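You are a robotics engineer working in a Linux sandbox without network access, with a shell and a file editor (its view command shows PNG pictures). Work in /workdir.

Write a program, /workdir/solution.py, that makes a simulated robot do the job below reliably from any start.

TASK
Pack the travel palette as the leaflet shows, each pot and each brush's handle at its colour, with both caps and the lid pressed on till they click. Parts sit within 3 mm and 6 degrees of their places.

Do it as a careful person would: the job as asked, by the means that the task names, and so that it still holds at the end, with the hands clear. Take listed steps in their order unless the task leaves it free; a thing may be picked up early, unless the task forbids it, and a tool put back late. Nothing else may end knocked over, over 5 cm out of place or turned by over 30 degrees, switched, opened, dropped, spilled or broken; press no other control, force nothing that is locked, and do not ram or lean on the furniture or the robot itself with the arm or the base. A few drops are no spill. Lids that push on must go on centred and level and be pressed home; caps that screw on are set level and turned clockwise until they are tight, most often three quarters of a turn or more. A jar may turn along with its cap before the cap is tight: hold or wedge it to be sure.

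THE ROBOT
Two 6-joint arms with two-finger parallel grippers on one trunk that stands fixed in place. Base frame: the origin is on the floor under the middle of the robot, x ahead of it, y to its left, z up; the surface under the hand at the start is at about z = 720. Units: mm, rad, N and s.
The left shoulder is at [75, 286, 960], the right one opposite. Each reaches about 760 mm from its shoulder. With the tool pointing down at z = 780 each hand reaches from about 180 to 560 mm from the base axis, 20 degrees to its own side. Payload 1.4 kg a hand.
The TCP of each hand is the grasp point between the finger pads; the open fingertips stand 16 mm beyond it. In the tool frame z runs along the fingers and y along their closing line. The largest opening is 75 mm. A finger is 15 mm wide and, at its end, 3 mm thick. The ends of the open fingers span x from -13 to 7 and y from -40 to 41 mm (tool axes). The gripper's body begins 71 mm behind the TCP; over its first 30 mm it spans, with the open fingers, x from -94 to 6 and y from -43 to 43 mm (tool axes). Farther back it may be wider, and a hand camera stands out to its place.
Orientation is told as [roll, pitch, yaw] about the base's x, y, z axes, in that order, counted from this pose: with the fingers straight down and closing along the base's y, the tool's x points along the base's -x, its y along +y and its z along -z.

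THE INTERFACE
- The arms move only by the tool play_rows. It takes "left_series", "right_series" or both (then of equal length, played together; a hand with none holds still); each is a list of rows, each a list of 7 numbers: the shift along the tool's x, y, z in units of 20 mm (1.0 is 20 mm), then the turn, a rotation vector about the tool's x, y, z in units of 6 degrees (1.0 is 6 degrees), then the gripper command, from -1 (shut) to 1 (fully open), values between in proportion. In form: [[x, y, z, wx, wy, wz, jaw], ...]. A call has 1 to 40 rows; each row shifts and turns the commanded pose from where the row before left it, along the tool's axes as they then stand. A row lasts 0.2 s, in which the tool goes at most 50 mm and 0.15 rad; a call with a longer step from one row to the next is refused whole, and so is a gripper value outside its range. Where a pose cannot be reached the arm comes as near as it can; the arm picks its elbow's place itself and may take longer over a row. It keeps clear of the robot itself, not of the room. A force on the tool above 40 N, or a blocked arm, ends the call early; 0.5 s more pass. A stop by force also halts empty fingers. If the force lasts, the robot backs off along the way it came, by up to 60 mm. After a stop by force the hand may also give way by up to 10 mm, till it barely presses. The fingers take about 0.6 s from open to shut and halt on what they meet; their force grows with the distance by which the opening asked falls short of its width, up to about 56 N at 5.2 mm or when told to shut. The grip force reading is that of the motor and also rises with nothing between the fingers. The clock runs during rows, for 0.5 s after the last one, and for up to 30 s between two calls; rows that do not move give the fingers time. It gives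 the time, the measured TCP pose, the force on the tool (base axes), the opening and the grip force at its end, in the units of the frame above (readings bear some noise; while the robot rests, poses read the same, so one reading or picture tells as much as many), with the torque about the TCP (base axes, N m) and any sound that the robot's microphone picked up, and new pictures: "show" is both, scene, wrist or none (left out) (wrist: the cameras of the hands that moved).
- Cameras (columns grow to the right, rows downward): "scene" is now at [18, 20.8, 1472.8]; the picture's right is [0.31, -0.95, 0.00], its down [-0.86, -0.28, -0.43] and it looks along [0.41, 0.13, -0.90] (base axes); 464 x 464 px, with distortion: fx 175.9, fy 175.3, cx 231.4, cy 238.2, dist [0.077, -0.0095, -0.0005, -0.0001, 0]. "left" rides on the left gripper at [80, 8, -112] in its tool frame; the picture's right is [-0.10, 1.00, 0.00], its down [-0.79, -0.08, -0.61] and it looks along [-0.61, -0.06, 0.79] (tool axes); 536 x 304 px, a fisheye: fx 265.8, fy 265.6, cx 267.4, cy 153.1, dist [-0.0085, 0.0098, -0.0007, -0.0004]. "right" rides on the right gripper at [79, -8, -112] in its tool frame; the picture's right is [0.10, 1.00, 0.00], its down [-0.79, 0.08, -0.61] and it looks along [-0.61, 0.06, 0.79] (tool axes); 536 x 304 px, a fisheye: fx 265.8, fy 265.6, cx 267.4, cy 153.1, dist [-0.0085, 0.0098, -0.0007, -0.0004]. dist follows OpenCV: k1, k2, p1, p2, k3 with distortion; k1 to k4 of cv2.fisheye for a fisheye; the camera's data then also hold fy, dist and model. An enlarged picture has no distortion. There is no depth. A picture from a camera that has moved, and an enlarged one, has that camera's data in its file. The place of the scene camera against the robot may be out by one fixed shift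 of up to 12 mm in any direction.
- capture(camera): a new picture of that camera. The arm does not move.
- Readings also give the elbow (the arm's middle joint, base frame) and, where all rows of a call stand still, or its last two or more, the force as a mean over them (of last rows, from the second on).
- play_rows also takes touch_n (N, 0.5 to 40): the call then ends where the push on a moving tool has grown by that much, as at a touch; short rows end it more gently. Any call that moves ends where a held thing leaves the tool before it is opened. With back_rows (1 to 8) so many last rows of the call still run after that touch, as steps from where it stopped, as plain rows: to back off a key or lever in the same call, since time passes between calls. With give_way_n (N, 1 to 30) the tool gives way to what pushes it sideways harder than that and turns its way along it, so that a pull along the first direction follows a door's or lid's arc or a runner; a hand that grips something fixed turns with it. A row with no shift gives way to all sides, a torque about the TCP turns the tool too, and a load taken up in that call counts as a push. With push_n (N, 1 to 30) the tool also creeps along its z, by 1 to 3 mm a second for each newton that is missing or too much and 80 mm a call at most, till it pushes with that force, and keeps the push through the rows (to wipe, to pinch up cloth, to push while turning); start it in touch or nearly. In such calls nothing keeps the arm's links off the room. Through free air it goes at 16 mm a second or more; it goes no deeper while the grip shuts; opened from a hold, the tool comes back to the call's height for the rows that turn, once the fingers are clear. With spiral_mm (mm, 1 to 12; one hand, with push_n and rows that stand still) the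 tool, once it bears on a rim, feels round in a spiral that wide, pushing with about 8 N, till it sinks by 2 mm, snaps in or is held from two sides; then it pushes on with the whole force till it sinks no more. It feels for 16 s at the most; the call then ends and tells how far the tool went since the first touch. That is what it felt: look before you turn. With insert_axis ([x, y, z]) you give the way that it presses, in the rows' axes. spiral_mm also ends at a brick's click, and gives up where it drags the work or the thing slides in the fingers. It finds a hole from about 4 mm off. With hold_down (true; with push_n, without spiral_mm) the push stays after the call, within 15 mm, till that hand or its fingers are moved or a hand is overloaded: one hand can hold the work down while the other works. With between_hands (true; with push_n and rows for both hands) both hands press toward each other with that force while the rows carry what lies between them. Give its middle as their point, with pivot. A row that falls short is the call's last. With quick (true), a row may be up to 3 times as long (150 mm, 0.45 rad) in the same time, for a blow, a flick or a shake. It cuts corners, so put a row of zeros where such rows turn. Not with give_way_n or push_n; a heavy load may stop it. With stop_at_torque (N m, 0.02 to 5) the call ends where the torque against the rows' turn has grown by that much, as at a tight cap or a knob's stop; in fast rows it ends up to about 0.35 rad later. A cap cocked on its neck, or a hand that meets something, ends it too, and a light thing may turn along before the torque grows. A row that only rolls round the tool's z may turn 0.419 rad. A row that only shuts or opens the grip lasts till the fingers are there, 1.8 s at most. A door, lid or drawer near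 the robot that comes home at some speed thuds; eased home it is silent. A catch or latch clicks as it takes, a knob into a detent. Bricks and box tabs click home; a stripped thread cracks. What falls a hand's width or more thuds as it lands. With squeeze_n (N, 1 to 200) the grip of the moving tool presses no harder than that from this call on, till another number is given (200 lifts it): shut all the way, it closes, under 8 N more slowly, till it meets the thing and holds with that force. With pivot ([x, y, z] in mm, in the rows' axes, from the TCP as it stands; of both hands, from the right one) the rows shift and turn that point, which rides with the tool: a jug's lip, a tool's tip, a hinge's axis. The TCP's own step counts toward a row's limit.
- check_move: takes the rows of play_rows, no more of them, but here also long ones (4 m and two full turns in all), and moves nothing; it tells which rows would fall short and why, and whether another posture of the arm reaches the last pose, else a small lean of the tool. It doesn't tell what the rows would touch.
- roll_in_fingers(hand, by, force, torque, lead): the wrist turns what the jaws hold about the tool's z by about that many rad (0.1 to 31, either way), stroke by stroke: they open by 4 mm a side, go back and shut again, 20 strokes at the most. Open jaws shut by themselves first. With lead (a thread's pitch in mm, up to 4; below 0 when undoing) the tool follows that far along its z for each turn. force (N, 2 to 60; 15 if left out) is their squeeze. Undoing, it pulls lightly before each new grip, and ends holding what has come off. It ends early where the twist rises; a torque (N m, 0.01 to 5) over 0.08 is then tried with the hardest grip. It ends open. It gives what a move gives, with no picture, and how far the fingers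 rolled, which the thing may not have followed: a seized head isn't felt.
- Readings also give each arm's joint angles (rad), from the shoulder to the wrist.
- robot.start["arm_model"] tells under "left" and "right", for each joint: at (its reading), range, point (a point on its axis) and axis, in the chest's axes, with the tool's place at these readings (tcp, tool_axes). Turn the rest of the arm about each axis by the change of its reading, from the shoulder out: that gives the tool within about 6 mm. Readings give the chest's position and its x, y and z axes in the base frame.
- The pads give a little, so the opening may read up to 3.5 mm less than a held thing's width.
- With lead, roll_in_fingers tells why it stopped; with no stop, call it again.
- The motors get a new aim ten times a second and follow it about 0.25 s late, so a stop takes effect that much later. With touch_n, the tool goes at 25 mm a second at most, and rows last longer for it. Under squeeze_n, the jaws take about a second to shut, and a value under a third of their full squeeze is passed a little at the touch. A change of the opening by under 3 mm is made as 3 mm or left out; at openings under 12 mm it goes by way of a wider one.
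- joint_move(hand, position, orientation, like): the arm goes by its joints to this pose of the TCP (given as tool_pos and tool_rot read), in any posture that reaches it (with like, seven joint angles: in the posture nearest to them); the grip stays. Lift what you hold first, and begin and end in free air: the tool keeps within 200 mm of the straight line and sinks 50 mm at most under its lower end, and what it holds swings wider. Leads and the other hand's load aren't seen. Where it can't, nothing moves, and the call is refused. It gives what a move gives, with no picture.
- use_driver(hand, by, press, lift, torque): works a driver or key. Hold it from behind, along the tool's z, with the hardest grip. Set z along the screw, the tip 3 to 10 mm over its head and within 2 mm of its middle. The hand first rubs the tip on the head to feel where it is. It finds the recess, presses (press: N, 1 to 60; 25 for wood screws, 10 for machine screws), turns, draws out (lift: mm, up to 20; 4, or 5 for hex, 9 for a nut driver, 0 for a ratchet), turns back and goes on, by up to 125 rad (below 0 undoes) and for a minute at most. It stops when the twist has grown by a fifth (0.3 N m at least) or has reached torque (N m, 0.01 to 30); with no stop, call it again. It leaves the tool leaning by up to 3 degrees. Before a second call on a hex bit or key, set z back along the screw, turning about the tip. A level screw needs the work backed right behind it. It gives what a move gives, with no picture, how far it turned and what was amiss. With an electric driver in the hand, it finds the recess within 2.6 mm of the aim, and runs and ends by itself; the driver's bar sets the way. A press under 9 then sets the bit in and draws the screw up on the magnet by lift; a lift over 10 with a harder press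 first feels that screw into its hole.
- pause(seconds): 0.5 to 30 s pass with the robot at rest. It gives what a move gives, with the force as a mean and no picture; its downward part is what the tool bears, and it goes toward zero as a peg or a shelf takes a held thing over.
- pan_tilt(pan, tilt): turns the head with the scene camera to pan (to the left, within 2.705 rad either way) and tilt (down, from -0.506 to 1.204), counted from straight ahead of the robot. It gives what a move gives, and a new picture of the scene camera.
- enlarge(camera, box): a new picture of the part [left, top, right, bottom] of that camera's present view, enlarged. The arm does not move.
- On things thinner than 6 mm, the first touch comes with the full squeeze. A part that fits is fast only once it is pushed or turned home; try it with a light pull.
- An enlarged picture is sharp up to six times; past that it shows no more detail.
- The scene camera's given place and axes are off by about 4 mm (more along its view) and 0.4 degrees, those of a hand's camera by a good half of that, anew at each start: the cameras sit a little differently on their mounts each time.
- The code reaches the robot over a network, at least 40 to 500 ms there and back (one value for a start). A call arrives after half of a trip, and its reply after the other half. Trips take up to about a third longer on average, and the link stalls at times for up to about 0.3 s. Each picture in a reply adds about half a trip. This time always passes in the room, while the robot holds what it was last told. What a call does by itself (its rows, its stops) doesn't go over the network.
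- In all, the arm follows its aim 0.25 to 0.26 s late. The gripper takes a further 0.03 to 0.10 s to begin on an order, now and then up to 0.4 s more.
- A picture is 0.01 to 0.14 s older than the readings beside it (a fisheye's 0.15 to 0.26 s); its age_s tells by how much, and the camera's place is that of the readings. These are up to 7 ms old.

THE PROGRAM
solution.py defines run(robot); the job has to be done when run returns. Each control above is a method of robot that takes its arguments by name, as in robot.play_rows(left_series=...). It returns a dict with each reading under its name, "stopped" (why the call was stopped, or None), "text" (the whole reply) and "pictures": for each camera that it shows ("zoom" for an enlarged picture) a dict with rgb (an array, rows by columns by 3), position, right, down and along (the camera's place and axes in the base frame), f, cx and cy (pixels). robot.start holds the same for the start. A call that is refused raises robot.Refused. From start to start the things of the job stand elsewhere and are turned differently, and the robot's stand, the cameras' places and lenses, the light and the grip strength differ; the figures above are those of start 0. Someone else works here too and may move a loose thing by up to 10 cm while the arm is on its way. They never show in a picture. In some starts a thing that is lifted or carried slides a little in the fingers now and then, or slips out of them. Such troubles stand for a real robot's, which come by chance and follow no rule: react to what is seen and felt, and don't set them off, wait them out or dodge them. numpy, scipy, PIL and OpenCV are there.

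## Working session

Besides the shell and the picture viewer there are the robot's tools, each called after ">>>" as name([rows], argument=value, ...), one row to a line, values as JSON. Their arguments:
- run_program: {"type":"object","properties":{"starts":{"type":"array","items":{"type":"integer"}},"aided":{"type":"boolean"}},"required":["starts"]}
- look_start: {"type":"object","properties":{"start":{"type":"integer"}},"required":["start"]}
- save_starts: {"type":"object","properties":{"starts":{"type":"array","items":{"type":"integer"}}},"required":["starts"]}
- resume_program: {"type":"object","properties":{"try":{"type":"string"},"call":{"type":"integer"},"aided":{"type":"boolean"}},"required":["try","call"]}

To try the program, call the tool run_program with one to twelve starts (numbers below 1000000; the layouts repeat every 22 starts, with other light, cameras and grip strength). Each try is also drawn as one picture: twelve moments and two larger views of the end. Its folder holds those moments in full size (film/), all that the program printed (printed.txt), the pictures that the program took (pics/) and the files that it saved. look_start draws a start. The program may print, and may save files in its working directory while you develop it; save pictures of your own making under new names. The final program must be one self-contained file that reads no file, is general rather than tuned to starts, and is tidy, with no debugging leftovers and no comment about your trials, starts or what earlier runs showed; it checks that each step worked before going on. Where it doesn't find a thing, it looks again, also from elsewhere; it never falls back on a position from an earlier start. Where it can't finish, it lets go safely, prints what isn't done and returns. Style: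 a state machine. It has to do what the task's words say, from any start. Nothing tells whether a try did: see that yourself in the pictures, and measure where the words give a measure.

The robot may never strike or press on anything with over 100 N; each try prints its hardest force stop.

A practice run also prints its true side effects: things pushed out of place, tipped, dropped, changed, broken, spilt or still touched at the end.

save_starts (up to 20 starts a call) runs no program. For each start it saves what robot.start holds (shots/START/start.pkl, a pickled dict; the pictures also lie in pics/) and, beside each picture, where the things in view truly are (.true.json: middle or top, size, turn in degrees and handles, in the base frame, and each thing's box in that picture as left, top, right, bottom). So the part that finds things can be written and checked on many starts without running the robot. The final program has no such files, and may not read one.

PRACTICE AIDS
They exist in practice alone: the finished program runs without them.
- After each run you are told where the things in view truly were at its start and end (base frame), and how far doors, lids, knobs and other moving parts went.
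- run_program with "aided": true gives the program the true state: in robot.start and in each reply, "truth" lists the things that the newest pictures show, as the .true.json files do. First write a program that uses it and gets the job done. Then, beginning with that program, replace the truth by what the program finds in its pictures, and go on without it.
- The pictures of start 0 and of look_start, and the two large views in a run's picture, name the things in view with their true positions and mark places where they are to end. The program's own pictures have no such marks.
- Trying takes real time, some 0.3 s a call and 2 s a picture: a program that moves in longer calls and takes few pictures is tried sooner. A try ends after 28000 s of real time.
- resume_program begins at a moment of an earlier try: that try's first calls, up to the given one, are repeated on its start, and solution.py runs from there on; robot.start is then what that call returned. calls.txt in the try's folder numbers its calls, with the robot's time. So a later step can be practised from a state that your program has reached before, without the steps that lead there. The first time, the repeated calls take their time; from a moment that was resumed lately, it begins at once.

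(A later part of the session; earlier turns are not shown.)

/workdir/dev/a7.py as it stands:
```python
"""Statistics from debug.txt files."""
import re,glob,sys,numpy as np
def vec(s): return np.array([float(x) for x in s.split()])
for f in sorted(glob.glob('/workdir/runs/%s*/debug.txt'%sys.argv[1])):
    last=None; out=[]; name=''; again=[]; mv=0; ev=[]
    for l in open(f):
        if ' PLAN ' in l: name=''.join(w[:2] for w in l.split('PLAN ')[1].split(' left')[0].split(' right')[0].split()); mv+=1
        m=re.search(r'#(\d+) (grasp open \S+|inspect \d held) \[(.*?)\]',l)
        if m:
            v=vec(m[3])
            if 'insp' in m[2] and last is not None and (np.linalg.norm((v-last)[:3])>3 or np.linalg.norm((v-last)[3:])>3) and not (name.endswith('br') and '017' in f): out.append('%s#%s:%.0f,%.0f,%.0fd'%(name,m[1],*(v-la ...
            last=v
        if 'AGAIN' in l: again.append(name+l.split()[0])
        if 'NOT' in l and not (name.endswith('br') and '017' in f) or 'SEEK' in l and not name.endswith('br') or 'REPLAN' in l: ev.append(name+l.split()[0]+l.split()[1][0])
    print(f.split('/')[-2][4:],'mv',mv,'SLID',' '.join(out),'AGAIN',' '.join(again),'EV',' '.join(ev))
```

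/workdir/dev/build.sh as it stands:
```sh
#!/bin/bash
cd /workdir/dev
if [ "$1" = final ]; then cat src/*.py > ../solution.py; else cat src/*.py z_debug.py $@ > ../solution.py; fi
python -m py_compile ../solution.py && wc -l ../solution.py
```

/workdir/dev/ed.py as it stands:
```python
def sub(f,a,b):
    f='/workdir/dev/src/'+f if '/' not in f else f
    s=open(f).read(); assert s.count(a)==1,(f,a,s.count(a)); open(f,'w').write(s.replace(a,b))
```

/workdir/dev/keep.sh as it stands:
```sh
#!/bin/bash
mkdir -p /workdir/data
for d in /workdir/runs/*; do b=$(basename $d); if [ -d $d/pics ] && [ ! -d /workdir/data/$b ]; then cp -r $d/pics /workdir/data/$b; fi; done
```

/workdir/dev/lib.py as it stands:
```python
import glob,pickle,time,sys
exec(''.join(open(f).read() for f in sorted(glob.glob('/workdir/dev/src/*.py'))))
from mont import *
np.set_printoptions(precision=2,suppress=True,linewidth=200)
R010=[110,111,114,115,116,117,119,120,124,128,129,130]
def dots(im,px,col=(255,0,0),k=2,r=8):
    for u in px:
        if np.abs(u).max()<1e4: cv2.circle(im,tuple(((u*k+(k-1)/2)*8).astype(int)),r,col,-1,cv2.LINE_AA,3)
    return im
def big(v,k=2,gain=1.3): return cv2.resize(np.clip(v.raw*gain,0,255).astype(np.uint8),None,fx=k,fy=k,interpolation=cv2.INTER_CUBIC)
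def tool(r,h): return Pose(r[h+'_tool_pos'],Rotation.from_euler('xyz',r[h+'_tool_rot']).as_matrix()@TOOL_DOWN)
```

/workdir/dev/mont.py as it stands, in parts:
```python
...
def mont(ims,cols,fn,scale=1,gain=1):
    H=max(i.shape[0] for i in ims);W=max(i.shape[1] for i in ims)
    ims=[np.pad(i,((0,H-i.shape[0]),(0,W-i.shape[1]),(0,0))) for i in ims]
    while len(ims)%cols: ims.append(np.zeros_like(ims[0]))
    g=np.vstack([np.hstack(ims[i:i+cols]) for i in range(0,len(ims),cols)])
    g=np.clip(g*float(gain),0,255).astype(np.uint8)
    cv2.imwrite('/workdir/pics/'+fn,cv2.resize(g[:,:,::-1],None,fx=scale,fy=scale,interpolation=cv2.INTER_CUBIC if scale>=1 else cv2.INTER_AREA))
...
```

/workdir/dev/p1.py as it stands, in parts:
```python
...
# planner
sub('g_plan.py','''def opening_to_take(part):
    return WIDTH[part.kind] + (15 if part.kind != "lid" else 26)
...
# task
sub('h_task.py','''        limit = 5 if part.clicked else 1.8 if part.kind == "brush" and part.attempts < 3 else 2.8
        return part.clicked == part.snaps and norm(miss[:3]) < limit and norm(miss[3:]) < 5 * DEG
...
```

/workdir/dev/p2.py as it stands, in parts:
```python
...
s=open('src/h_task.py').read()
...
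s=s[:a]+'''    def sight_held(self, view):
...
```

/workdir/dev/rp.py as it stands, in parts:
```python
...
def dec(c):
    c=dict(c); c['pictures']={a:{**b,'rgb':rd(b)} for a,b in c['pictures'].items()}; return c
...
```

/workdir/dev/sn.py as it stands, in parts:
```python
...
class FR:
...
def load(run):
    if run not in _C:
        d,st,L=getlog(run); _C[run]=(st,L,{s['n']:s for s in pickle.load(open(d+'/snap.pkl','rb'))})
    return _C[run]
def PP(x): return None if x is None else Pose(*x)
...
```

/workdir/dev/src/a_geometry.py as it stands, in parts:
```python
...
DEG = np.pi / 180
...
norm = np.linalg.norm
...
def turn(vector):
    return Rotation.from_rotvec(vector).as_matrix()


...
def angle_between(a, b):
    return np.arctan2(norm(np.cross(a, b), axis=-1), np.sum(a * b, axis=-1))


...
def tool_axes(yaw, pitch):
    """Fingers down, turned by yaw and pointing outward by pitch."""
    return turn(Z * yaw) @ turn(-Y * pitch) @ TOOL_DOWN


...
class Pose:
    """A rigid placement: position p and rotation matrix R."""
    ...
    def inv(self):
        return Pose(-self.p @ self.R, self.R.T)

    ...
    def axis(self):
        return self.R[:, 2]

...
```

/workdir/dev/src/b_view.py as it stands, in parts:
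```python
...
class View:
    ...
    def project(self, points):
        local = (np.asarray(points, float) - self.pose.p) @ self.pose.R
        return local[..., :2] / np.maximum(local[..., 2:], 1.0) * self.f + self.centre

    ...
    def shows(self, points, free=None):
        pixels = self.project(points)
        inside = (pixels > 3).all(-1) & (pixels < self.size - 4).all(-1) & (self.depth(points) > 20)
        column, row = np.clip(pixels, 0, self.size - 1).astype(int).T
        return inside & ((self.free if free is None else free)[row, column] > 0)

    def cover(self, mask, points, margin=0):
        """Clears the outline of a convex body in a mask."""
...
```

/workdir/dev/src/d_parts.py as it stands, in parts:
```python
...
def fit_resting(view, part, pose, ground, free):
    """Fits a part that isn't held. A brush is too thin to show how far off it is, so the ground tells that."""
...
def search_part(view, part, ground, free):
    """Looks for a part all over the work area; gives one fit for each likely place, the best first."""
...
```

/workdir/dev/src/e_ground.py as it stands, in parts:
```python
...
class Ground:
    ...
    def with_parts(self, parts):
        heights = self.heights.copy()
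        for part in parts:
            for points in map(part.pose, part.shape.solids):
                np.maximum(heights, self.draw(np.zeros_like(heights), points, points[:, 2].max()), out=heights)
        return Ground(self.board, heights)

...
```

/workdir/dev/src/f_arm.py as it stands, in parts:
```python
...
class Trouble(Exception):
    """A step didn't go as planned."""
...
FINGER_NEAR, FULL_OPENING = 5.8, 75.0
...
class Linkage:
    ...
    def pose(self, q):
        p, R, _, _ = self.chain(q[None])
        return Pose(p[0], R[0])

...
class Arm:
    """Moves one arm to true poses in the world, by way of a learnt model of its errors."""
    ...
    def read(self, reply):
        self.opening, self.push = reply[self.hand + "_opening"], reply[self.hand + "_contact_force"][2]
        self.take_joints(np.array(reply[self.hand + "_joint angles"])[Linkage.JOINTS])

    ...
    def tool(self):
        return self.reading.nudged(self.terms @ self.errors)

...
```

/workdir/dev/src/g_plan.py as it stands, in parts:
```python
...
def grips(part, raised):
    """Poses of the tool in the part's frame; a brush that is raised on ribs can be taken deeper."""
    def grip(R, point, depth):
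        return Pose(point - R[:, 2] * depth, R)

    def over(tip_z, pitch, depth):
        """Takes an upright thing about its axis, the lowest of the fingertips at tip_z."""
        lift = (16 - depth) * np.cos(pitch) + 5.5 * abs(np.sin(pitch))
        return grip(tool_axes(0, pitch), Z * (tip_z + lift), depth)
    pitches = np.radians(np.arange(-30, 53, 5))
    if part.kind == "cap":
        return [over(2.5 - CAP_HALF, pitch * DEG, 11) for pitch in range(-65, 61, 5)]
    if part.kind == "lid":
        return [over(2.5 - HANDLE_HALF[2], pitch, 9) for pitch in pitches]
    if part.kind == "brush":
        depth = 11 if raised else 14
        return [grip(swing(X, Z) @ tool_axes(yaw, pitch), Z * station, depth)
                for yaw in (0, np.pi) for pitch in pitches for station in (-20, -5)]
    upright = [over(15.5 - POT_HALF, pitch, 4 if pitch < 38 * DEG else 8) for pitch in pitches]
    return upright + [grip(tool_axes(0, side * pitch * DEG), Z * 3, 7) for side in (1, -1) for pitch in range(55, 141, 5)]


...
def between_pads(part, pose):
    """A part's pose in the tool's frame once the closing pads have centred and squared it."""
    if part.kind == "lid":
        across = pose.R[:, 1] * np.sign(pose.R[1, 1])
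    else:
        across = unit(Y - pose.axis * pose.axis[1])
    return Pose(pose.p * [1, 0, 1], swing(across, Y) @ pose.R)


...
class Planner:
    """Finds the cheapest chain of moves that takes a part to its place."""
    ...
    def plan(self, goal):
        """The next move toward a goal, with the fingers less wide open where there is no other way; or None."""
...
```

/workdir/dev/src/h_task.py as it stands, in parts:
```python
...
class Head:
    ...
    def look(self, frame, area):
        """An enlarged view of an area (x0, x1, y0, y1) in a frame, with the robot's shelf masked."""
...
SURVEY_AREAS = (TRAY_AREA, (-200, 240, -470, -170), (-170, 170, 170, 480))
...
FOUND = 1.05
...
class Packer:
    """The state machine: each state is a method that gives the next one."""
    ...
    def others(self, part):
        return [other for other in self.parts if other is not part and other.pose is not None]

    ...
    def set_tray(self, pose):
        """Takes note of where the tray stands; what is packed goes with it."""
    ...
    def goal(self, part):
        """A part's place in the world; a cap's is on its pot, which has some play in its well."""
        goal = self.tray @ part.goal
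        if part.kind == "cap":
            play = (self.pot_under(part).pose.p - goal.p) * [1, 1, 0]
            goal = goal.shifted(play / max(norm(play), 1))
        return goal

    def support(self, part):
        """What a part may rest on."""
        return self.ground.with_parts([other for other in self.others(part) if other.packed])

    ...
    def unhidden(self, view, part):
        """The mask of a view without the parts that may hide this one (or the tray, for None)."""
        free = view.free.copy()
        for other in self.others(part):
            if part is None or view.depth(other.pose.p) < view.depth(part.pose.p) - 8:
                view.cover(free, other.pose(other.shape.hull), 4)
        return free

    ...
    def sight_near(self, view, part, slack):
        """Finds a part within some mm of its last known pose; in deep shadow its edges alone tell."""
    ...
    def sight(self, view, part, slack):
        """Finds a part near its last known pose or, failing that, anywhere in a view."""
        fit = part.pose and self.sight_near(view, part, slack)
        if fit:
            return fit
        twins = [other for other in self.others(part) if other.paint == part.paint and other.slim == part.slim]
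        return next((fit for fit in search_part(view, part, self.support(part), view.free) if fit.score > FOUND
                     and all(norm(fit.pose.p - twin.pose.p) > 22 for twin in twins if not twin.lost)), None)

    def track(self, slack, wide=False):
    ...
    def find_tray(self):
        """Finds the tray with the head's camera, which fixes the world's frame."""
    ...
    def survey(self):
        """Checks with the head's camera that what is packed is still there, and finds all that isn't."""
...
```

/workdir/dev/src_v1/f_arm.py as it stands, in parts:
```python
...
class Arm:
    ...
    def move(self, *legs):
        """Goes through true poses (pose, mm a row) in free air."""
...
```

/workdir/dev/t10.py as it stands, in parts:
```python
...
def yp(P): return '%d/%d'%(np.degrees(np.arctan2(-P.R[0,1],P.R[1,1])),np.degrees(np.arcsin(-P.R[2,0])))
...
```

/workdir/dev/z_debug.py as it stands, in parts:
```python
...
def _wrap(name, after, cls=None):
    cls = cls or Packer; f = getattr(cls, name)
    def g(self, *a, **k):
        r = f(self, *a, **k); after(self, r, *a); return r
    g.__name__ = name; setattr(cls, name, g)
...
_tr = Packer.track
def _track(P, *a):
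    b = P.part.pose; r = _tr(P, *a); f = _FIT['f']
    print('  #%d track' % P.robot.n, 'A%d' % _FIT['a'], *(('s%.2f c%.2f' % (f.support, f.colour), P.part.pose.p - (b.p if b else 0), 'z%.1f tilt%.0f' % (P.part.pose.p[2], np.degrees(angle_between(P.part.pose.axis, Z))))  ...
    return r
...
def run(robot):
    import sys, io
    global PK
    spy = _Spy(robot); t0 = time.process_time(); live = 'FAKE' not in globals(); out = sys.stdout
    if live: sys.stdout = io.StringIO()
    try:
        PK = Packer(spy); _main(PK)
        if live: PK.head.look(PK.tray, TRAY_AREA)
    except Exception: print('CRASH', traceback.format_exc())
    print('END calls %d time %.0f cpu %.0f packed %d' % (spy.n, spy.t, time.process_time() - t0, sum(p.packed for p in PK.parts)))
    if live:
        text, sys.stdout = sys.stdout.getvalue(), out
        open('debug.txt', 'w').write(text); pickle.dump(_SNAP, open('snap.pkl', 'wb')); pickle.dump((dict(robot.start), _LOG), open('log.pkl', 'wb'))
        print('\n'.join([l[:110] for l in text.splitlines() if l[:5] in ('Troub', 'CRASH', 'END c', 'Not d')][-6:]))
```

```bash
cd /workdir/dev && export OMP_NUM_THREADS=1 && python - <<'E'
from ed import sub
sub('g_plan.py','''    return upright + [grip(tool_axes(0, side * pitch * DEG), Z * 3, 7) for side in (1, -1) for pitch in range(55, 141, 5)]
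''','''    lying = [grip(tool_axes(0, side * pitch * DEG), Z * 3, 7) for side in (1, -1) for pitch in range(55, 141, 5)]
    by_ends = [grip(turn(Y * side * np.pi / 2) @ tool_axes(yaw * DEG, pitch * DEG), Z * part.shape.z[[0, -1]].mean(), 10)
               for side in (1, -1) for yaw in (90, -90) for pitch in (-15, 0, 15, 30)]
    return upright + lying + by_ends
''')
sub('g_plan.py','''        across = pose.R[:, 1] * np.sign(pose.R[1, 1])
    else:
''','''        across = pose.R[:, 1] * np.sign(pose.R[1, 1])
    elif abs(pose.axis[1]) > 0.7:
        return pose
    else:
''')
sub('h_task.py','''        return next((fit for fit in search_part(view, part, self.support(part), view.free) if fit.score > FOUND
                     and all(''','''        return next((fit for fit in search_part(view, part, self.support(part), view.free)
                     if fit.score > FOUND and fit.support > 0.5
                     and all(''')
E
cat >> z_debug.py <<'E'
def _off(P, p):
    t = P.robot.truth.get('travel palette lid' if p.kind == 'lid' else p.name); T = P.robot.truth.get('palette tray')
    if t is None or T is None or p.pose is None: return None
    return np.r_[P.tray.inv(p.pose.p) - Pose([*T['centre'][:2], 729], turn(Z * (T['yaw'] + 90) * DEG)).inv(np.array(t['centre'], float)) - Z * 16 * (p.kind == 'lid'), np.degrees(angle_between(p.pose.axis, Z)), t['tilt']]
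def _sv(P, r):
    for p in P.parts:
        e = _off(P, p)
        if e is not None and not p.lost and (norm(e[:3]) > 7 or abs(e[3] - e[4]) > 14): print('  OFF', p.name, e)
_wrap('survey', _sv)
E
cat > x4.py <<'E'
# dev only: drops parts on purpose to practise the recovery
_rng = np.random.default_rng(); _DROP = {'on': False, 'n': {}}
_tv = Packer.travel
def _travel(P, pose):
    k = P.part and P.part.name
    if P.held is not None and P.move.place is not P.move.source and _DROP['n'].get(k, 0) < 1:
        _DROP['on'] = True; _DROP['n'][k] = 1; P.troubles -= 1
    _tv(P, pose)
Packer.travel = _travel
_pl = Arm.play
def _play(s, wishes, **k):
    if _DROP['on']:
        _DROP['on'] = False; n = min(int(_rng.integers(4, 9) if _rng.random() < .65 else _rng.integers(4, len(wishes) + 1)), len(wishes) - 1)
        _pl(s, wishes[:n]); s.least_opening = None; s.jaw = 2 * (s.opening + 5) / FULL_OPENING - 1; _pl(s, (wishes + wishes[-1:])[n:n + 2])
        s.jaw = -1.0; _pl(s, [s.wish] * 3); print('DROPPED', PK.part.name, n, len(wishes), s.tool.p)
        raise Trouble('dropped')
    _pl(s, wishes, **k)
Arm.play = _play
def _main(P):
    ch = Packer.choose; skipped = []
    def choose(s):
        p = next((p for p in s.parts if not p.packed), None)
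        if p and p.attempts >= 10:
            t = s.robot.truth.get('travel palette lid' if p.kind == 'lid' else p.name)
            print('Not d GAVE UP', p.name, t['centre'], t['tilt'], t['yaw']); p.packed = True; skipped.append(p)
        for p in skipped: p.packed = True
        return ch(s)
    Packer.choose = choose
    P.run()
E
sed -i "s/if l\[:5\] in ('Troub', 'CRASH', 'END c', 'Not d')\]/if l[:5] in ('Troub', 'CRASH', 'END c', 'Not d') and 'dropped' not in l]/" z_debug.py
cat > t15.py <<'E'
from sn import *
from t10 import yp
run,n=sys.argv[1],int(sys.argv[2]); P,arm,v,s=None,None,None,None
st,L,S=load(run); s=S[n]; P=Packer(FR(st)); P.board=PP(s['board']); P.set_tray(PP(s['tray']))
for p,x in zip(P.parts,s['parts']): p.pose=PP(x[0]); p.packed,p.clicked,p.lost=x[1:]
part=P.parts[s['part']]; t=time.time(); m=Planner(P.arms,P.ground.with_parts(P.others(part)),part,[]).plan(P.goal(part))
print(part.name,part.pose.p,part.pose.axis,time.time()-t,m and (m.arm.hand,yp(m.source@m.grip),yp(m.place@m.grip),m.place.p,m.place.axis))
E
python t15.py 017_start19 301; ./build.sh x4.py
```

```text
lemon yellow pot [359.46   2.22 746.53] [ 1.   -0.04  0.  ] 5.4639482498168945 ('right', '87/0', '-30/0', array([322.46,  47.77, 746.33]), array([-0.5 , -0.87,  0.  ]))
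2046 ../solution.py
```

>>> run_program(starts=[0,3,8,9,12,17], aided=true)

```text
start 0: the program ran to its end; ended at 121 s after 37 calls; force stops 0; side effects: none; picture: runs/019_start0/film.png
truly, at the start (base frame, mm): cobalt blue pot middle [410.0, -177.0, 745.0], turned -118.0 degrees; lamp black pot middle [595.0, -232.0, 747.0], turned -90.0 degrees; sap green pot middle [465.0, -232.0, 747.0], turned -90.0 degrees; cadmium red pot middle [530.0, -165.0, 747.0], turned -90.0 degrees; titanium white pot middle [400.0, -232.0, 745.0], turned -90.0 degrees; burnt sienna pot middle [465.0, -165.0, 747.0], turned -90.0 degrees; raw sienna pot middle [673.0, -202.0, 738.0], turned -172.0 degrees; lemon yellow pot middle [540.0, -239.0, 747.0], turned -73.0 degrees; short flat brush middle [458.0, -66.0, 749.0], turned -90.0 degrees; fan blender brush middle [457.0, -19.0, 749.0], turned -90.0 degrees; sable brush middle [458.0, -111.0, 749.0], turned -90.0 degrees; blue pot cap middle [292.0, -166.0, 732.0], turned 1.0 degrees; white pot cap middle [307.0, -237.0, 735.0], turned 139.0 degrees; travel palette lid middle [465.0, 495.0, 753.0], turned 0.0 degrees; palette tray middle [465.0, 180.0, 742.0], turned -90.0 degrees; palette board middle [465.0, 180.0, 735.0], turned -90.0 degrees
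truly, at the end (base frame, mm): cobalt blue pot middle [410.0, -177.0, 745.0], turned -118.0 degrees; lamp black pot middle [595.0, -232.0, 747.0], turned -90.0 degrees; sap green pot middle [465.0, -232.0, 747.0], turned -90.0 degrees; cadmium red pot middle [665.0, -145.0, 737.0], turned -2.0 degrees; titanium white pot middle [400.0, -232.0, 745.0], turned -90.0 degrees; burnt sienna pot middle [465.0, -165.0, 747.0], turned -90.0 degrees; raw sienna pot middle [673.0, -202.0, 738.0], turned -172.0 degrees; lemon yellow pot middle [540.0, -239.0, 747.0], turned -73.0 degrees; short flat brush middle [461.0, -75.0, 751.0], turned -74.0 degrees; fan blender brush middle [457.0, -19.0, 749.0], turned -90.0 degrees; sable brush middle [458.0, -110.0, 749.0], turned -91.0 degrees; blue pot cap middle [292.0, -166.0, 732.0], turned 1.0 degrees; white pot cap middle [307.0, -237.0, 735.0], turned 139.0 degrees; travel palette lid middle [465.0, 495.0, 753.0], turned 0.0 degrees; blue painting t-shirt middle [792.0, -157.0, 764.0], its own corners (two of the hem, then the upper outer ends) [[698.0, -165.0, 722.0], [802.0, -139.0, 722.0], [711.0, -286.0, 732.0], [723.0, -98.0, 721.0]], the middle of its top edge [902.0, -189.0, 725.0], 12% lying open; folded blue t-shirt middle [501.0, -459.0, 729.0], turned -91.0 degrees
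CRASH Traceback (most recent call last):
END calls 37 time 121 cpu 57 packed 0

start 3: the program ran to its end; ended at 839 s after 437 calls; force stops 0; side effects: none; picture: runs/019_start3/film.png
truly, at the start (base frame, mm): cobalt blue pot middle [400.0, -215.0, 745.0], turned -90.0 degrees; lamp black pot middle [595.0, -282.0, 747.0], turned -90.0 degrees; sap green pot middle [465.0, -282.0, 747.0], turned -90.0 degrees; cadmium red pot middle [530.0, -215.0, 747.0], turned -90.0 degrees; titanium white pot middle [388.0, -299.0, 745.0], turned 87.0 degrees; burnt sienna pot middle [465.0, -215.0, 747.0], turned -90.0 degrees; raw sienna pot middle [596.0, -194.0, 747.0], turned -86.0 degrees; lemon yellow pot middle [530.0, -282.0, 747.0], turned -90.0 degrees; short flat brush middle [458.0, -116.0, 749.0], turned -90.0 degrees; fan blender brush middle [457.0, -69.0, 749.0], turned -90.0 degrees; sable brush middle [458.0, -161.0, 749.0], turned -90.0 degrees; blue pot cap middle [293.0, -216.0, 732.0], turned 19.0 degrees; white pot cap middle [335.0, -282.0, 735.0], turned -90.0 degrees; travel palette lid middle [465.0, 445.0, 753.0], turned 0.0 degrees; palette tray middle [465.0, 130.0, 742.0], turned -90.0 degrees; palette board middle [465.0, 130.0, 735.0], turned -90.0 degrees
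truly, at the end (base frame, mm): cobalt blue pot middle [539.0, 253.0, 749.0], turned -52.0 degrees; sap green pot middle [539.0, 145.0, 751.0], turned -43.0 degrees; cadmium red pot middle [539.0, 90.0, 751.0], turned 139.0 degrees; titanium white pot middle [388.0, -299.0, 745.0], turned 87.0 degrees; burnt sienna pot middle [465.0, -215.0, 747.0], turned -90.0 degrees; raw sienna pot middle [410.0, 118.0, 762.0], turned -66.0 degrees; lemon yellow pot middle [390.0, 90.0, 751.0], turned -38.0 degrees; short flat brush middle [462.0, -125.0, 751.0], turned -73.0 degrees; fan blender brush middle [457.0, -69.0, 749.0], turned -90.0 degrees; sable brush middle [458.0, -160.0, 749.0], turned -91.0 degrees; blue pot cap middle [292.0, -216.0, 732.0], turned 20.0 degrees; white pot cap middle [335.0, -282.0, 735.0], turned -90.0 degrees; travel palette lid middle [465.0, 445.0, 753.0], turned 0.0 degrees; palette tray middle [465.0, 130.0, 742.0], turned -90.0 degrees; palette board middle [465.0, 130.0, 735.0], turned -90.0 degrees; travel palette leaflet middle [766.0, 201.0, 853.0], turned -98.0 degrees
CRASH Traceback (most recent call last):
END calls 437 time 839 cpu 128 packed 5

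start 8: the program ran to its end; ended at 539 s after 220 calls; force stops 0; side effects: none; picture: runs/019_start8/film.png
truly, at the start (base frame, mm): cobalt blue pot middle [400.0, -65.0, 745.0], turned -90.0 degrees; lamp black pot middle [595.0, -132.0, 747.0], turned -90.0 degrees; sap green pot middle [465.0, -132.0, 747.0], turned -90.0 degrees; cadmium red pot middle [530.0, -65.0, 747.0], turned -90.0 degrees; titanium white pot middle [400.0, -132.0, 745.0], turned -90.0 degrees; burnt sienna pot middle [465.0, -65.0, 747.0], turned -90.0 degrees; raw sienna pot middle [622.0, -40.0, 747.0], turned -165.0 degrees; lemon yellow pot middle [530.0, -132.0, 747.0], turned -90.0 degrees; short flat brush middle [458.0, 34.0, 749.0], turned -90.0 degrees; fan blender brush middle [457.0, 81.0, 749.0], turned -90.0 degrees; sable brush middle [458.0, -11.0, 749.0], turned -90.0 degrees; blue pot cap middle [315.0, -67.0, 735.0], turned 119.0 degrees; white pot cap middle [349.0, -143.0, 735.0], turned -9.0 degrees; travel palette lid middle [465.0, 595.0, 753.0], turned 0.0 degrees; palette tray middle [465.0, 280.0, 742.0], turned -90.0 degrees; palette board middle [465.0, 280.0, 735.0], turned -90.0 degrees
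truly, at the end (base frame, mm): cobalt blue pot middle [400.0, -65.0, 745.0], turned -90.0 degrees; lamp black pot middle [453.0, 13.0, 758.0], turned -81.0 degrees; sap green pot middle [541.0, 294.0, 751.0], turned -7.0 degrees; titanium white pot middle [400.0, -132.0, 745.0], turned -90.0 degrees; burnt sienna pot middle [465.0, -65.0, 747.0], turned -90.0 degrees; lemon yellow pot middle [530.0, -132.0, 747.0], turned -90.0 degrees; short flat brush middle [457.0, 36.0, 749.0], turned -90.0 degrees; fan blender brush middle [457.0, 81.0, 749.0], turned -90.0 degrees; sable brush middle [457.0, -11.0, 749.0], turned -90.0 degrees; blue pot cap middle [315.0, -67.0, 735.0], turned 119.0 degrees; white pot cap middle [349.0, -143.0, 735.0], turned -9.0 degrees; travel palette lid middle [465.0, 595.0, 753.0], turned 0.0 degrees; palette board middle [465.0, 280.0, 735.0], turned -90.0 degrees; palette tray middle [465.0, 280.0, 742.0], turned -90.0 degrees; blue painting t-shirt middle [792.0, -57.0, 764.0], its own corners (two of the hem, then the upper outer ends) [[698.0, -65.0, 723.0], [802.0, -39.0, 722.0], [711.0, -186.0, 732.0], [723.0, 2.0, 721.0]], the middle of its top edge [902.0, -89.0, 725.0], 12% lying open; folded blue t-shirt middle [501.0, -359.0, 729.0], turned -91.0 degrees
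Trouble in approach: the lamp black pot isn't where it was
Trouble in approach: the lamp black pot isn't where it was
Trouble in approach: the lamp black pot isn't where it was
Trouble in approach: the lamp black pot isn't where it was
CRASH Traceback (most recent call last):
END calls 220 time 539 cpu 111 packed 2

start 9: the program ran to its end; ended at 107 s after 49 calls; force stops 0; side effects: none; picture: runs/019_start9/film.png
truly, at the start (base frame, mm): cobalt blue pot middle [350.0, -215.0, 745.0], turned -90.0 degrees; lamp black pot middle [565.0, -285.0, 747.0], turned -36.0 degrees; sap green pot middle [414.0, -295.0, 747.0], turned -52.0 degrees; cadmium red pot middle [540.0, -205.0, 747.0], turned -80.0 degrees; titanium white pot middle [350.0, -282.0, 745.0], turned -90.0 degrees; burnt sienna pot middle [464.0, -214.0, 747.0], turned -135.0 degrees; raw sienna pot middle [611.0, -214.0, 738.0], turned 77.0 degrees; lemon yellow pot middle [505.0, -289.0, 747.0], turned -74.0 degrees; short flat brush middle [408.0, -116.0, 749.0], turned -90.0 degrees; fan blender brush middle [407.0, -69.0, 749.0], turned -90.0 degrees; sable brush middle [408.0, -161.0, 749.0], turned -90.0 degrees; blue pot cap middle [285.0, -215.0, 735.0], turned -90.0 degrees; white pot cap middle [285.0, -282.0, 735.0], turned -90.0 degrees; travel palette lid middle [415.0, 445.0, 753.0], turned 0.0 degrees; palette tray middle [415.0, 130.0, 742.0], turned -90.0 degrees; palette board middle [415.0, 130.0, 735.0], turned -90.0 degrees
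truly, at the end (base frame, mm): cobalt blue pot middle [350.0, -215.0, 745.0], turned -90.0 degrees; lamp black pot middle [565.0, -285.0, 747.0], turned -36.0 degrees; sap green pot middle [414.0, -295.0, 747.0], turned -52.0 degrees; cadmium red pot middle [493.0, 90.0, 756.0], turned -76.0 degrees; titanium white pot middle [350.0, -282.0, 745.0], turned -90.0 degrees; burnt sienna pot middle [464.0, -214.0, 747.0], turned -135.0 degrees; raw sienna pot middle [611.0, -214.0, 738.0], turned 77.0 degrees; lemon yellow pot middle [505.0, -289.0, 747.0], turned -74.0 degrees; short flat brush middle [408.0, -116.0, 749.0], turned -90.0 degrees; fan blender brush middle [407.0, -69.0, 749.0], turned -90.0 degrees; sable brush middle [408.0, -161.0, 749.0], turned -90.0 degrees; blue pot cap middle [285.0, -215.0, 735.0], turned -90.0 degrees; white pot cap middle [285.0, -282.0, 735.0], turned -90.0 degrees; travel palette lid middle [415.0, 445.0, 753.0], turned 0.0 degrees; palette tray middle [415.0, 130.0, 742.0], turned -90.0 degrees; palette board middle [415.0, 130.0, 735.0], turned -90.0 degrees
CRASH Traceback (most recent call last):
END calls 49 time 106 cpu 23 packed 0

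start 12: the program ran to its end; ended at 593 s after 278 calls; force stops 0; side effects: none; picture: runs/019_start12/film.png
truly, at the start (base frame, mm): cobalt blue pot middle [350.0, -65.0, 745.0], turned -90.0 degrees; lamp black pot middle [557.0, -134.0, 747.0], turned 164.0 degrees; sap green pot middle [415.0, -132.0, 747.0], turned -90.0 degrees; cadmium red pot middle [521.0, -55.0, 747.0], turned 109.0 degrees; titanium white pot middle [350.0, -132.0, 745.0], turned -90.0 degrees; burnt sienna pot middle [461.0, -74.0, 747.0], turned 60.0 degrees; raw sienna pot middle [605.0, -53.0, 738.0], turned -170.0 degrees; lemon yellow pot middle [497.0, -143.0, 747.0], turned 39.0 degrees; short flat brush middle [408.0, 34.0, 749.0], turned -90.0 degrees; fan blender brush middle [407.0, 81.0, 749.0], turned -90.0 degrees; sable brush middle [408.0, -11.0, 749.0], turned -90.0 degrees; blue pot cap middle [268.0, -76.0, 735.0], turned -40.0 degrees; white pot cap middle [285.0, -132.0, 735.0], turned -90.0 degrees; travel palette lid middle [415.0, 595.0, 753.0], turned 0.0 degrees; palette tray middle [415.0, 280.0, 742.0], turned -90.0 degrees; palette board middle [415.0, 280.0, 735.0], turned -90.0 degrees
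truly, at the end (base frame, mm): cobalt blue pot middle [491.0, 401.0, 755.0], turned -23.0 degrees; lamp black pot middle [489.0, 348.0, 751.0], turned 67.0 degrees; sap green pot middle [490.0, 296.0, 751.0], turned 22.0 degrees; cadmium red pot middle [490.0, 241.0, 751.0], turned -178.0 degrees; titanium white pot middle [350.0, -132.0, 745.0], turned -90.0 degrees; burnt sienna pot middle [461.0, -74.0, 747.0], turned 60.0 degrees; raw sienna pot middle [607.0, -51.0, 738.0], turned -168.0 degrees; lemon yellow pot middle [497.0, -143.0, 747.0], turned 39.0 degrees; short flat brush middle [408.0, 34.0, 749.0], turned -90.0 degrees; fan blender brush middle [407.0, 81.0, 749.0], turned -90.0 degrees; sable brush middle [408.0, -11.0, 749.0], turned -90.0 degrees; blue pot cap middle [268.0, -76.0, 735.0], turned -40.0 degrees; white pot cap middle [285.0, -132.0, 735.0], turned -90.0 degrees; travel palette lid middle [415.0, 595.0, 753.0], turned 0.0 degrees; palette tray middle [415.0, 280.0, 742.0], turned -90.0 degrees; palette board middle [415.0, 280.0, 735.0], turned -90.0 degrees
Trouble in grasp: the lamp black pot isn't between the fingers
CRASH Traceback (most recent call last):
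END calls 278 time 593 cpu 122 packed 3

start 17: the program ran to its end; ended at 1711 s after 918 calls; force stops 0; side effects: none; picture: runs/019_start17/film.png
truly, at the start (base frame, mm): cobalt blue pot middle [350.0, -115.0, 745.0], turned -90.0 degrees; lamp black pot middle [545.0, -182.0, 747.0], turned -90.0 degrees; sap green pot middle [415.0, -182.0, 747.0], turned -90.0 degrees; cadmium red pot middle [480.0, -115.0, 747.0], turned -90.0 degrees; titanium white pot middle [350.0, -182.0, 745.0], turned -90.0 degrees; burnt sienna pot middle [415.0, -115.0, 747.0], turned -90.0 degrees; raw sienna pot middle [579.0, -124.0, 747.0], turned -152.0 degrees; lemon yellow pot middle [480.0, -182.0, 747.0], turned -90.0 degrees; short flat brush middle [408.0, -16.0, 749.0], turned -90.0 degrees; fan blender brush middle [407.0, 31.0, 749.0], turned -90.0 degrees; sable brush middle [408.0, -61.0, 749.0], turned -90.0 degrees; blue pot cap middle [285.0, -115.0, 735.0], turned -90.0 degrees; white pot cap middle [241.0, -168.0, 732.0], turned 102.0 degrees; travel palette lid middle [415.0, 545.0, 753.0], turned 0.0 degrees; folded blue t-shirt middle [434.0, -414.0, 749.0], turned -89.0 degrees; folded blue t-shirt middle [451.0, -409.0, 729.0], turned -91.0 degrees
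truly, at the end (base frame, mm): cobalt blue pot middle [489.0, 352.0, 749.0], turned -36.0 degrees; lamp black pot middle [490.0, 298.0, 751.0], turned -46.0 degrees; sap green pot middle [489.0, 245.0, 751.0], turned -74.0 degrees; cadmium red pot middle [489.0, 191.0, 751.0], turned 30.0 degrees; titanium white pot middle [341.0, 352.0, 749.0], turned -73.0 degrees; burnt sienna pot middle [340.0, 298.0, 751.0], turned 137.0 degrees; raw sienna pot middle [339.0, 245.0, 751.0], turned 41.0 degrees; lemon yellow pot middle [340.0, 191.0, 751.0], turned -46.0 degrees; short flat brush middle [417.0, 145.0, 748.0], turned 89.0 degrees; fan blender brush middle [417.0, 126.0, 750.0], turned 75.0 degrees; sable brush middle [407.0, -61.0, 749.0], turned -90.0 degrees; blue pot cap middle [489.0, 352.0, 764.0], turned -17.0 degrees; white pot cap middle [341.0, 352.0, 764.0], turned -146.0 degrees; travel palette lid middle [415.0, 545.0, 753.0], turned 0.0 degrees; palette board middle [415.0, 230.0, 735.0], turned -90.0 degrees; palette tray middle [415.0, 230.0, 742.0], turned -90.0 degrees
Trouble in approach: the white pot cap isn't where it was
Not d GAVE UP white pot cap [341.0, 352.0, 764.0] 0 -146.0
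Not d GAVE UP white pot cap [341.0, 352.0, 764.0] 0 -146.0
Not d GAVE UP white pot cap [341.0, 352.0, 764.0] 0 -146.0
CRASH Traceback (most recent call last):
END calls 918 time 1711 cpu 284 packed 10
```

```bash
cd /workdir/dev && ./keep.sh; du -sh ../data
```

```text
249M	../data
```

```bash
cd /workdir/runs && for s in 0 3 8 9 12 17; do echo "== $s"; grep -A40 CRASH 019_start$s/debug.txt | grep -v '\^\^' | tail -4 | head -3 | cut -c1-130; done; for s in 0 9; do grep -vE "^  File|^    |inspect|lower" 019_start$s/debug.txt | cut -c1-110 | tail -16 | head -13; done
```

```text
== 0
    if self.track(22, wide=True):
TypeError: _track() got an unexpected keyword argument 'wide'

== 3
    if self.track(22, wide=True):
TypeError: _track() got an unexpected keyword argument 'wide'

== 8
    if self.track(22, wide=True):
TypeError: _track() got an unexpected keyword argument 'wide'

== 9
    if self.track(22, wide=True):
TypeError: _track() got an unexpected keyword argument 'wide'

== 12
    if self.track(22, wide=True):
TypeError: _track() got an unexpected keyword argument 'wide'

== 17
    if self.track(22, wide=True):
TypeError: _track() got an unexpected keyword argument 'wide'

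  #6 TRAY [472.2 176.7 729. ]
#9 SURVEY tray [472.2 176.7 729. ] lost [] packed 0
#9 14s PLAN cadmium red pot right 12/9>48/9 [332.2  -2.5 747.3]
#18 46s PLAN cadmium red pot right 12/9>48/9 [332.2  -2.5 747.3]
  #20 track A0 s0.90 c0.47 [-1.4 -0.   0. ] z747.3 tilt0
  #23 track A0 s0.94 c0.46 [-0.1  0.1  0. ] z747.3 tilt0
  #26 grasp open 33.7 [-2.6 -0.  -1.7 -0.  -0.5 -0. ]
DROPPED cadmium red pot 8 17 [443.6 -65.3 810.3]
Trouble in carry: dropped
#36 SURVEY tray [472.2 176.7 729. ] lost [] packed 0
  OFF sable brush [12.4 -0.8  0.  90.  90. ]
CRASH Traceback (most recent call last):
TypeError: _track() got an unexpected keyword argument 'wide'
  #6 TRAY [413.  122.9 729. ]
#9 SURVEY tray [413.  122.9 729. ] lost [] packed 0
#9 13s PLAN cadmium red pot right 12/24>36/24 final
#18 40s PLAN cadmium red pot right 12/24>36/24 final
  #20 track A0 s0.90 c0.43 [-1.1 -0.1 -0. ] z747.2 tilt0
  #23 track A0 s0.95 c0.36 [-1.   0.2  0. ] z747.3 tilt0
  #26 grasp open 34.3 [-0.9  0.   0.1 -0.1 -0.4 -0.2]
DROPPED cadmium red pot 18 19 [486.3  80.8 806.9]
Trouble in carry: dropped
#39 SURVEY tray [413.  122.9 729. ] lost ['cadmium red pot'] packed 0
#39 SEEK cadmium red pot calibrate
CRASH Traceback (most recent call last):
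TypeError: _track() got an unexpected keyword argument 'wide'
```

```bash
cd /workdir/dev && sed -i 's/^def _track(P, \*a):/def _track(P, *a, **k):/; s/r = _tr(P, \*a); f/r = _tr(P, *a, **k); f/' z_debug.py && cat > a8.py <<'E'
"""Drop outcomes."""
import pickle,numpy as np,sys,glob,re
for d in sorted(glob.glob('/workdir/runs/%s*'%sys.argv[1])):
    st,L=pickle.load(open(d+'/log.pkl','rb')); lines=open(d+'/debug.txt').read().splitlines(); print('==',d[-8:])
    for i,l in enumerate(lines):
        if not l.startswith('DROPPED'): continue
        name=re.match(r'DROPPED (\D+) \d',l)[1]; j=next(k for k in range(i,len(lines)) if 'SURVEY' in lines[k]); n=int(lines[j].split()[0][1:]); T={}
        for m in L[:n]:
            if not isinstance(m[2],str): T.update({t['name']:t for t in m[2].get('truth') or []})
        t=T.get('travel palette lid' if name=='lid' else name); ev=''
        for x in lines[j:]:
            if x.startswith('DROPPED') or ' PLAN ' in x and name not in x: break
            for k,c in ((' PLAN ','P'),('SEEK','S'),('Trouble','T'),(' NOT ','N'),(' ok ','+'),('CRASH','!'),('OFF '+name,'o'),("'%s'"%name,'L'),('GAVE UP','X'),('AGAIN','a')): ev+=c*(k in x)
        print(' #%d'%n,name[-14:],(np.array(t['centre'])-[*T['palette tray']['centre'][:2],0]).astype(int),'t%d y%d'%(t['tilt'],t['yaw']),ev)
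E
python a8.py 019; grep -h OFF ../runs/019*/debug.txt | awk '{print $2,$3,$4}' | sort | uniq -c
```

```text
== 9_start0
 #36 admium red pot [ 200 -325  737] t89 y-2 !
== _start12
 #39 admium red pot [ 105 -335  747] t0 y110 P+
 #93 sap green pot [  23 -381  747] t0 y-86 P+
 #155 lamp black pot [ 197 -403  737] t89 y-38 PPPTP+
 #277 obalt blue pot [ 76 121 755] t46 y-23 L!
== _start17
 #38 admium red pot [-137 -273  747] t0 y-78 PP+
 #100 sap green pot [ -36 -367  746] t89 y-125 PPP+
 #196 lamp black pot [ 154 -410  746] t89 y-81 PPP+
 #302 obalt blue pot [  -5 -267  745] t0 y-96 P+
 #356 mon yellow pot [  72 -356  747] t0 y-83 P+
 #409 raw sienna pot [ 212 -431  737] t89 y-76 PPP+
 #503 rnt sienna pot [-14  69 753] t89 y156 PPP+
 #608 nium white pot [ -68 -408  745] t0 y-91 PTP+
 #679 white pot cap [-170 -378  733] t26 y106 PP+
 #763 blue pot cap [-131 -347  735] t0 y-88 
 #865 ort flat brush [  -8 -244  749] t90 y90 XPNP
 #915  blender brush [   2 -104  750] t94 y75 X
== 9_start3
 #38 admium red pot [ 129 -284  746] t89 y150 PPPP+
 #149 sap green pot [   1 -412  747] t0 y-90 PP+
 #230 lamp black pot [ 105 -340  747] t0 y-95 PP+
 #310 obalt blue pot [ -64 -346  745] t0 y-90 PP+
 #387 mon yellow pot [  65 -411  747] t0 y-90 P+
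 #436 raw sienna pot [-55 -12 762] t0 y-66 L!
== 9_start8
 #41 admium red pot [  60 -342  747] t0 y-91 P+
 #101 sap green pot [   2 -409  747] t0 y-90 PP+
 #175 lamp black pot [ -12 -267  758] t44 y-81 oPToPToPToPTL!
== 9_start9
 #39 admium red pot [ 78 -40 756] t62 y-76 LS!
      1 blue pot cap
      4 lamp black pot
      1 sable brush [11.9
      3 sable brush [12.
      1 sable brush [12.1
      1 sable brush [12.4
      1 sable brush [12.5
      2 titanium white pot
      7 white pot cap
```

```bash
cd /workdir/dev && awk '/#679 SURVEY/{f=1} f' ../runs/019_start17/debug.txt | grep -vE "inspect|lower|grasp open" | cut -c1-120 | sed -n '1,36p'; grep -B3 "OFF titanium" ../runs/019*/debug.txt | grep -E "SURV|OFF" | cut -c9-120
cat > sv.py <<'E'
"""Rebuild the head views of the survey that ended at call n."""
from sn import *
def survey_state(run,n):
    st,L,S=load(run); fr=FR(st); P=Packer(fr); P.stow=lambda *a: None; it=iter([l for l in L[:8] if l[0]!='play_rows'])
    fr.pan_tilt=fr.enlarge=lambda **k: dec(next(it)[2])
    P.find_tray(); prev=[k for k in S if k<n]
    if prev:
        s=S[max(prev)]; P.set_tray(PP(s['tray']))
        for p,x in zip(P.parts,s['parts']): p.pose=PP(x[0]); p.packed,p.clicked,p.lost=x[1:]
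        if 'verify' in s['where'] and s['move'][3]: P.parts[s['part']].packed=True
    T={t['name']:t for t in st['truth']}
    for m in L[:n]:
        if not isinstance(m[2],str): T.update({t['name']:t for t in m[2].get('truth') or []})
    def rewind(): 
        it=iter(L[n-3:n]); fr.enlarge=lambda **k: dec(next(it)[2])
    rewind(); V=[P.head.look(P.board,a) for a in SURVEY_AREAS]; rewind()
    return P,V,T
def off(P,T,p,pose=None):
    t=T.get('travel palette lid' if p.kind=='lid' else p.name); c=T['palette tray']; pose=pose or p.pose
    if t is None: return np.zeros(5)
    return np.r_[P.tray.inv(pose.p)-Pose([*c['centre'][:2],729],turn(Z*(c['yaw']+90)*DEG)).inv(np.array(t['centre'],float))-Z*16*(p.kind=='lid'),np.degrees(angle_between(pose.axis,Z)),t['tilt']]
def surveys(run): return [int(l.split()[0][1:]) for l in open('/workdir/runs/%s/debug.txt'%run) if ' SURVEY ' in l]
if __name__=='__main__':
    for a in sys.argv[1:]:
        run=a.split(':')[0]
        for n in [int(x) for x in a.split(':')[1:]] or surveys(run):
            P,V,T=survey_state(run,n); was=[p.packed for p in P.parts]; t0=time.time(); P.survey(); out=[]
            for p,w in zip(P.parts,was):
                k=p.paint+p.kind
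                if w and not p.packed: out.append('UNPACK '+k)
                if p.lost: out.append('LOST '+k); continue
                e=off(P,T,p)
                if norm(e[:3])>7 or abs(e[3]-e[4])>14: out.append(k+' %.0f,%.0f,%.0f t%.0f/%.0f'%tuple(e))
            if out or ':' in a: print(run[-7:],n,'%.0fs'%(time.time()-t0),' | '.join(out),flush=True)
E
cat > e35.py <<'E'
from sv import *
ims=[]
for a in sys.argv[1:]:
    run,n,i=a.split(':'); P,V,T=survey_state(run if '_' in run else '019_start'+run,int(n)); p=P.parts[int(i)]
    c=P.tray.p-off(P,T,p,Pose(P.tray.p))[:3]; v=[v for v in V if v.shows(c[None])[0]][0]; u=v.project(c)
    im=cv2.resize(cv2.getRectSubPix(np.clip(v.raw*1.3,0,255).astype(np.uint8),(100,100),tuple(map(float,u))),None,fx=3,fy=3,interpolation=cv2.INTER_CUBIC); ims.append(lab(im,a[-12:]))
mont(ims,4,'m.png')
E
OMP_NUM_THREADS=1 python e35.py 17:763:8 3:436:5 8:175:2 9:39:0 12:277:3 0:36:0 17:865:10 17:915:11
```

```text
#679 SURVEY tray [409.9 221.3 729. ] lost [] packed 8
#679 1281s PLAN white pot cap left 0/-8>36/-22 [271.2   1.1 738.2]
  #681 track A0 s1.00 c0.89 [-0.7  2.3 -0.3] z734.5 tilt16
  #684 track A0 s1.00 c0.91 [ 0.2 -1.5 -0.9] z733.6 tilt13
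  #708 track A0 s1.00 c0.95 [ 1.7 -1.1 -3.5] z734.7 tilt0
#708 1331s PLAN white pot cap left -47/0>12/0 final
  #710 track A0 s0.99 c0.93 [ 1.1 -0.8 -0. ] z734.7 tilt0
  #713 track A0 s0.99 c0.92 [-0.  -0.4  0. ] z734.7 tilt0
   #734 {'heard': 'snap'}
  #734 press True [-0.9  0.4 -6.6  0.3  0.4 -0.2] F 17.7
  #740 track A1 s0.88 c0.58 [0.9 0.5 0. ] z764.2 tilt0
  #740 VERIFY white pot cap ok [ 0.9  0.5  0.  -0.   0.  -0. ]
#740 1377s PLAN blue pot cap left -59/4>12/4 final
  #742 track A0 s0.93 c0.84 [-1.7 -1.1 -0. ] z734.7 tilt0
  #745 track A0 s0.97 c0.83 [-0.8 -0.6 -0. ] z734.7 tilt0
DROPPED blue pot cap 5 24 [ 306.8 -105.8  797.6]
Trouble in carry: dropped
#763 SURVEY tray [409.9 221.3 729. ] lost [] packed 8
  OFF white pot cap [ 150.7 -134.7   12.6   25.7    0. ]
#763 1417s PLAN white pot cap left -12/0>-108/24 [271.3 -48.9 734.7]
  #765 track A1 NONE
Trouble in approach: the white pot cap isn't where it was
#774 SURVEY tray [409.9 221.3 729. ] lost [] packed 8
  OFF white pot cap [ 148.2 -135.    14.1   17.7    0. ]
#774 1445s PLAN white pot cap left -11/-2>-72/14 [271.3 -48.9 734.7]
  #776 track A1 NONE
Trouble in approach: the white pot cap isn't where it was
#784 SURVEY tray [409.9 221.3 729. ] lost [] packed 8
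  OFF white pot cap [ 148.6 -137.1   13.3   18.2    0. ]
#784 1469s PLAN white pot cap left 0/-2>-72/14 [271.3 -48.9 734.7]
  #786 track A1 NONE
Trouble in approach: the white pot cap isn't where it was
#795 SURVEY tray [409.9 221.3 729. ] lost [] packed 8
  OFF white pot cap [ 147.5 -138.5   17.2   29.2    0. ]
#795 1494s PLAN white pot cap left -24/0>-108/29 [271.3 -48.9 734.7]
  #797 track A1 NONE
019_start12/debug.txt-#39 SURVEY tray [419.5 284.3 729. ] lost [] packed 0
019_start12/debug.txt:  OFF titanium white pot [ -1.1   0.7  -1.5 180.    0. ]
019_start12/debug.txt-#277 SURVEY tray [419.5 284.3 729. ] lost ['cobalt blue pot'] packed 3
019_start12/debug.txt:  OFF titanium white pot [ -0.7   0.4  -1.5 180.    0. ]
```

View /workdir/pics/m.png

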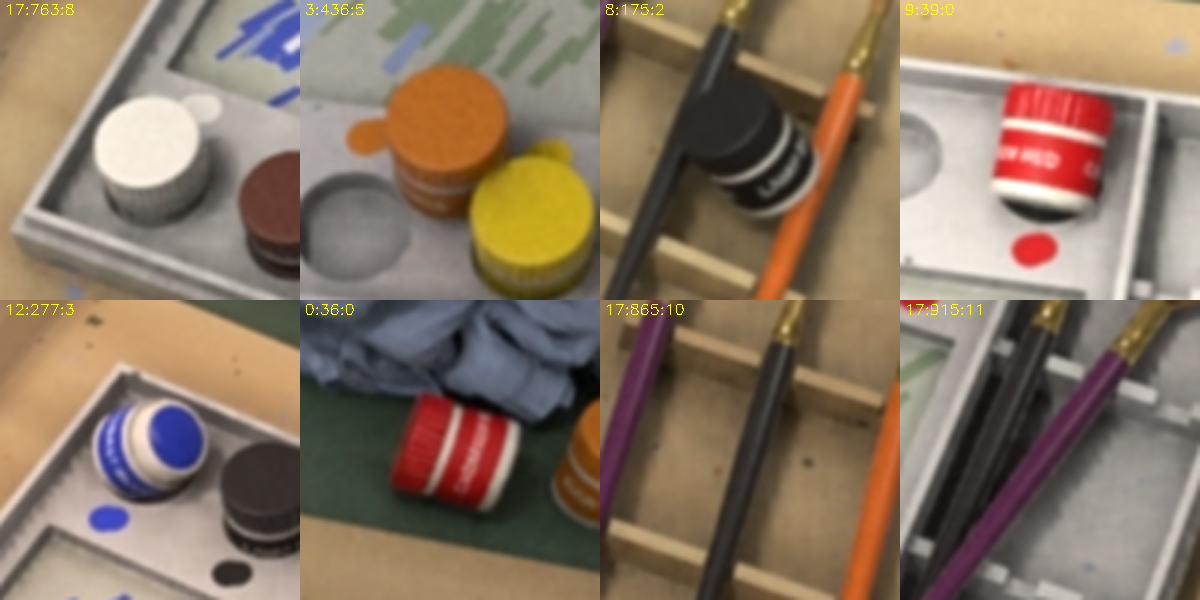

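```bash
cd /workdir/dev && export OMP_NUM_THREADS=1 && cat > e36.py <<'E'
from sv import *
for a in sys.argv[1:]:
    run,n,i=a.split(':'); P,V,T=survey_state(run if '_' in run else '019_start'+run,int(n)); p=P.parts[int(i)]
    def sh(f): return '%.0f,%.0f,%.0f t%.0f/%.0f'%tuple(off(P,T,p,f.pose))+' s%.2f c%.2f m%d'%(f.support,f.colour,f.matched)
    if p.packed:
        f=P.sight_near(V[0],p,5); g=fit_resting(V[0],p,p.pose,P.support(p),P.unhidden(V[0],p)); print(a,'near',f and sh(f),'| known',sh(g)); continue
    for v in V:
        for o in P.parts:
            if o.packed: v.cover(v.free,o.pose(o.shape.hull),2)
    t=time.time(); fs=sorted([f for v in V for f in search_part(v,p,P.support(p),v.free)],key=lambda f:-f.score)
    print(a,'%.1fs'%(time.time()-t),' | '.join(sh(f) for f in fs[:3]))
E
python e36.py 17:763:8 3:436:5 8:175:2 9:39:0 12:277:3 0:36:12 12:39:7
```

```text
17:763:8 near -4,-3,8 t1/0 s0.87 c0.58 m68 | known -0,0,0 t0/0 s0.87 c0.58 m68
3:436:5 0.7s 3,-4,5 t23/0 s0.65 c0.36 m58 | -186,296,-24 t90/0 s0.63 c0.09 m22 | -45,-116,10 t90/0 s0.42 c0.17 m48
8:175:2 1.7s 6,10,-11 t1/44 s0.48 c0.59 m70 | -92,181,14 t90/44 s0.39 c0.44 m39 | -221,-116,-20 t0/44 s0.13 c0.60 m10
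9:39:0 0.3s 3,-8,4 t90/62 s0.58 c0.28 m99 | -56,6,7 t178/62 s0.38 c0.20 m75
12:277:3 0.6s 7,-9,5 t90/46 s0.59 c0.39 m91 | -13,14,6 t91/46 s0.47 c0.30 m80 | -99,-17,5 t91/46 s0.43 c0.31 m74
0:36:12 0.3s 12,-1,0 t90/90 s0.82 c0.57 m97 | -49,-1,0 t90/90 s0.66 c0.34 m73
12:39:7 2.4s -1,1,-2 t178/0 s0.78 c0.91 m101 | 320,210,-7 t90/0 s0.76 c0.72 m38 | -70,3,4 t1/0 s0.69 c0.68 m83
```

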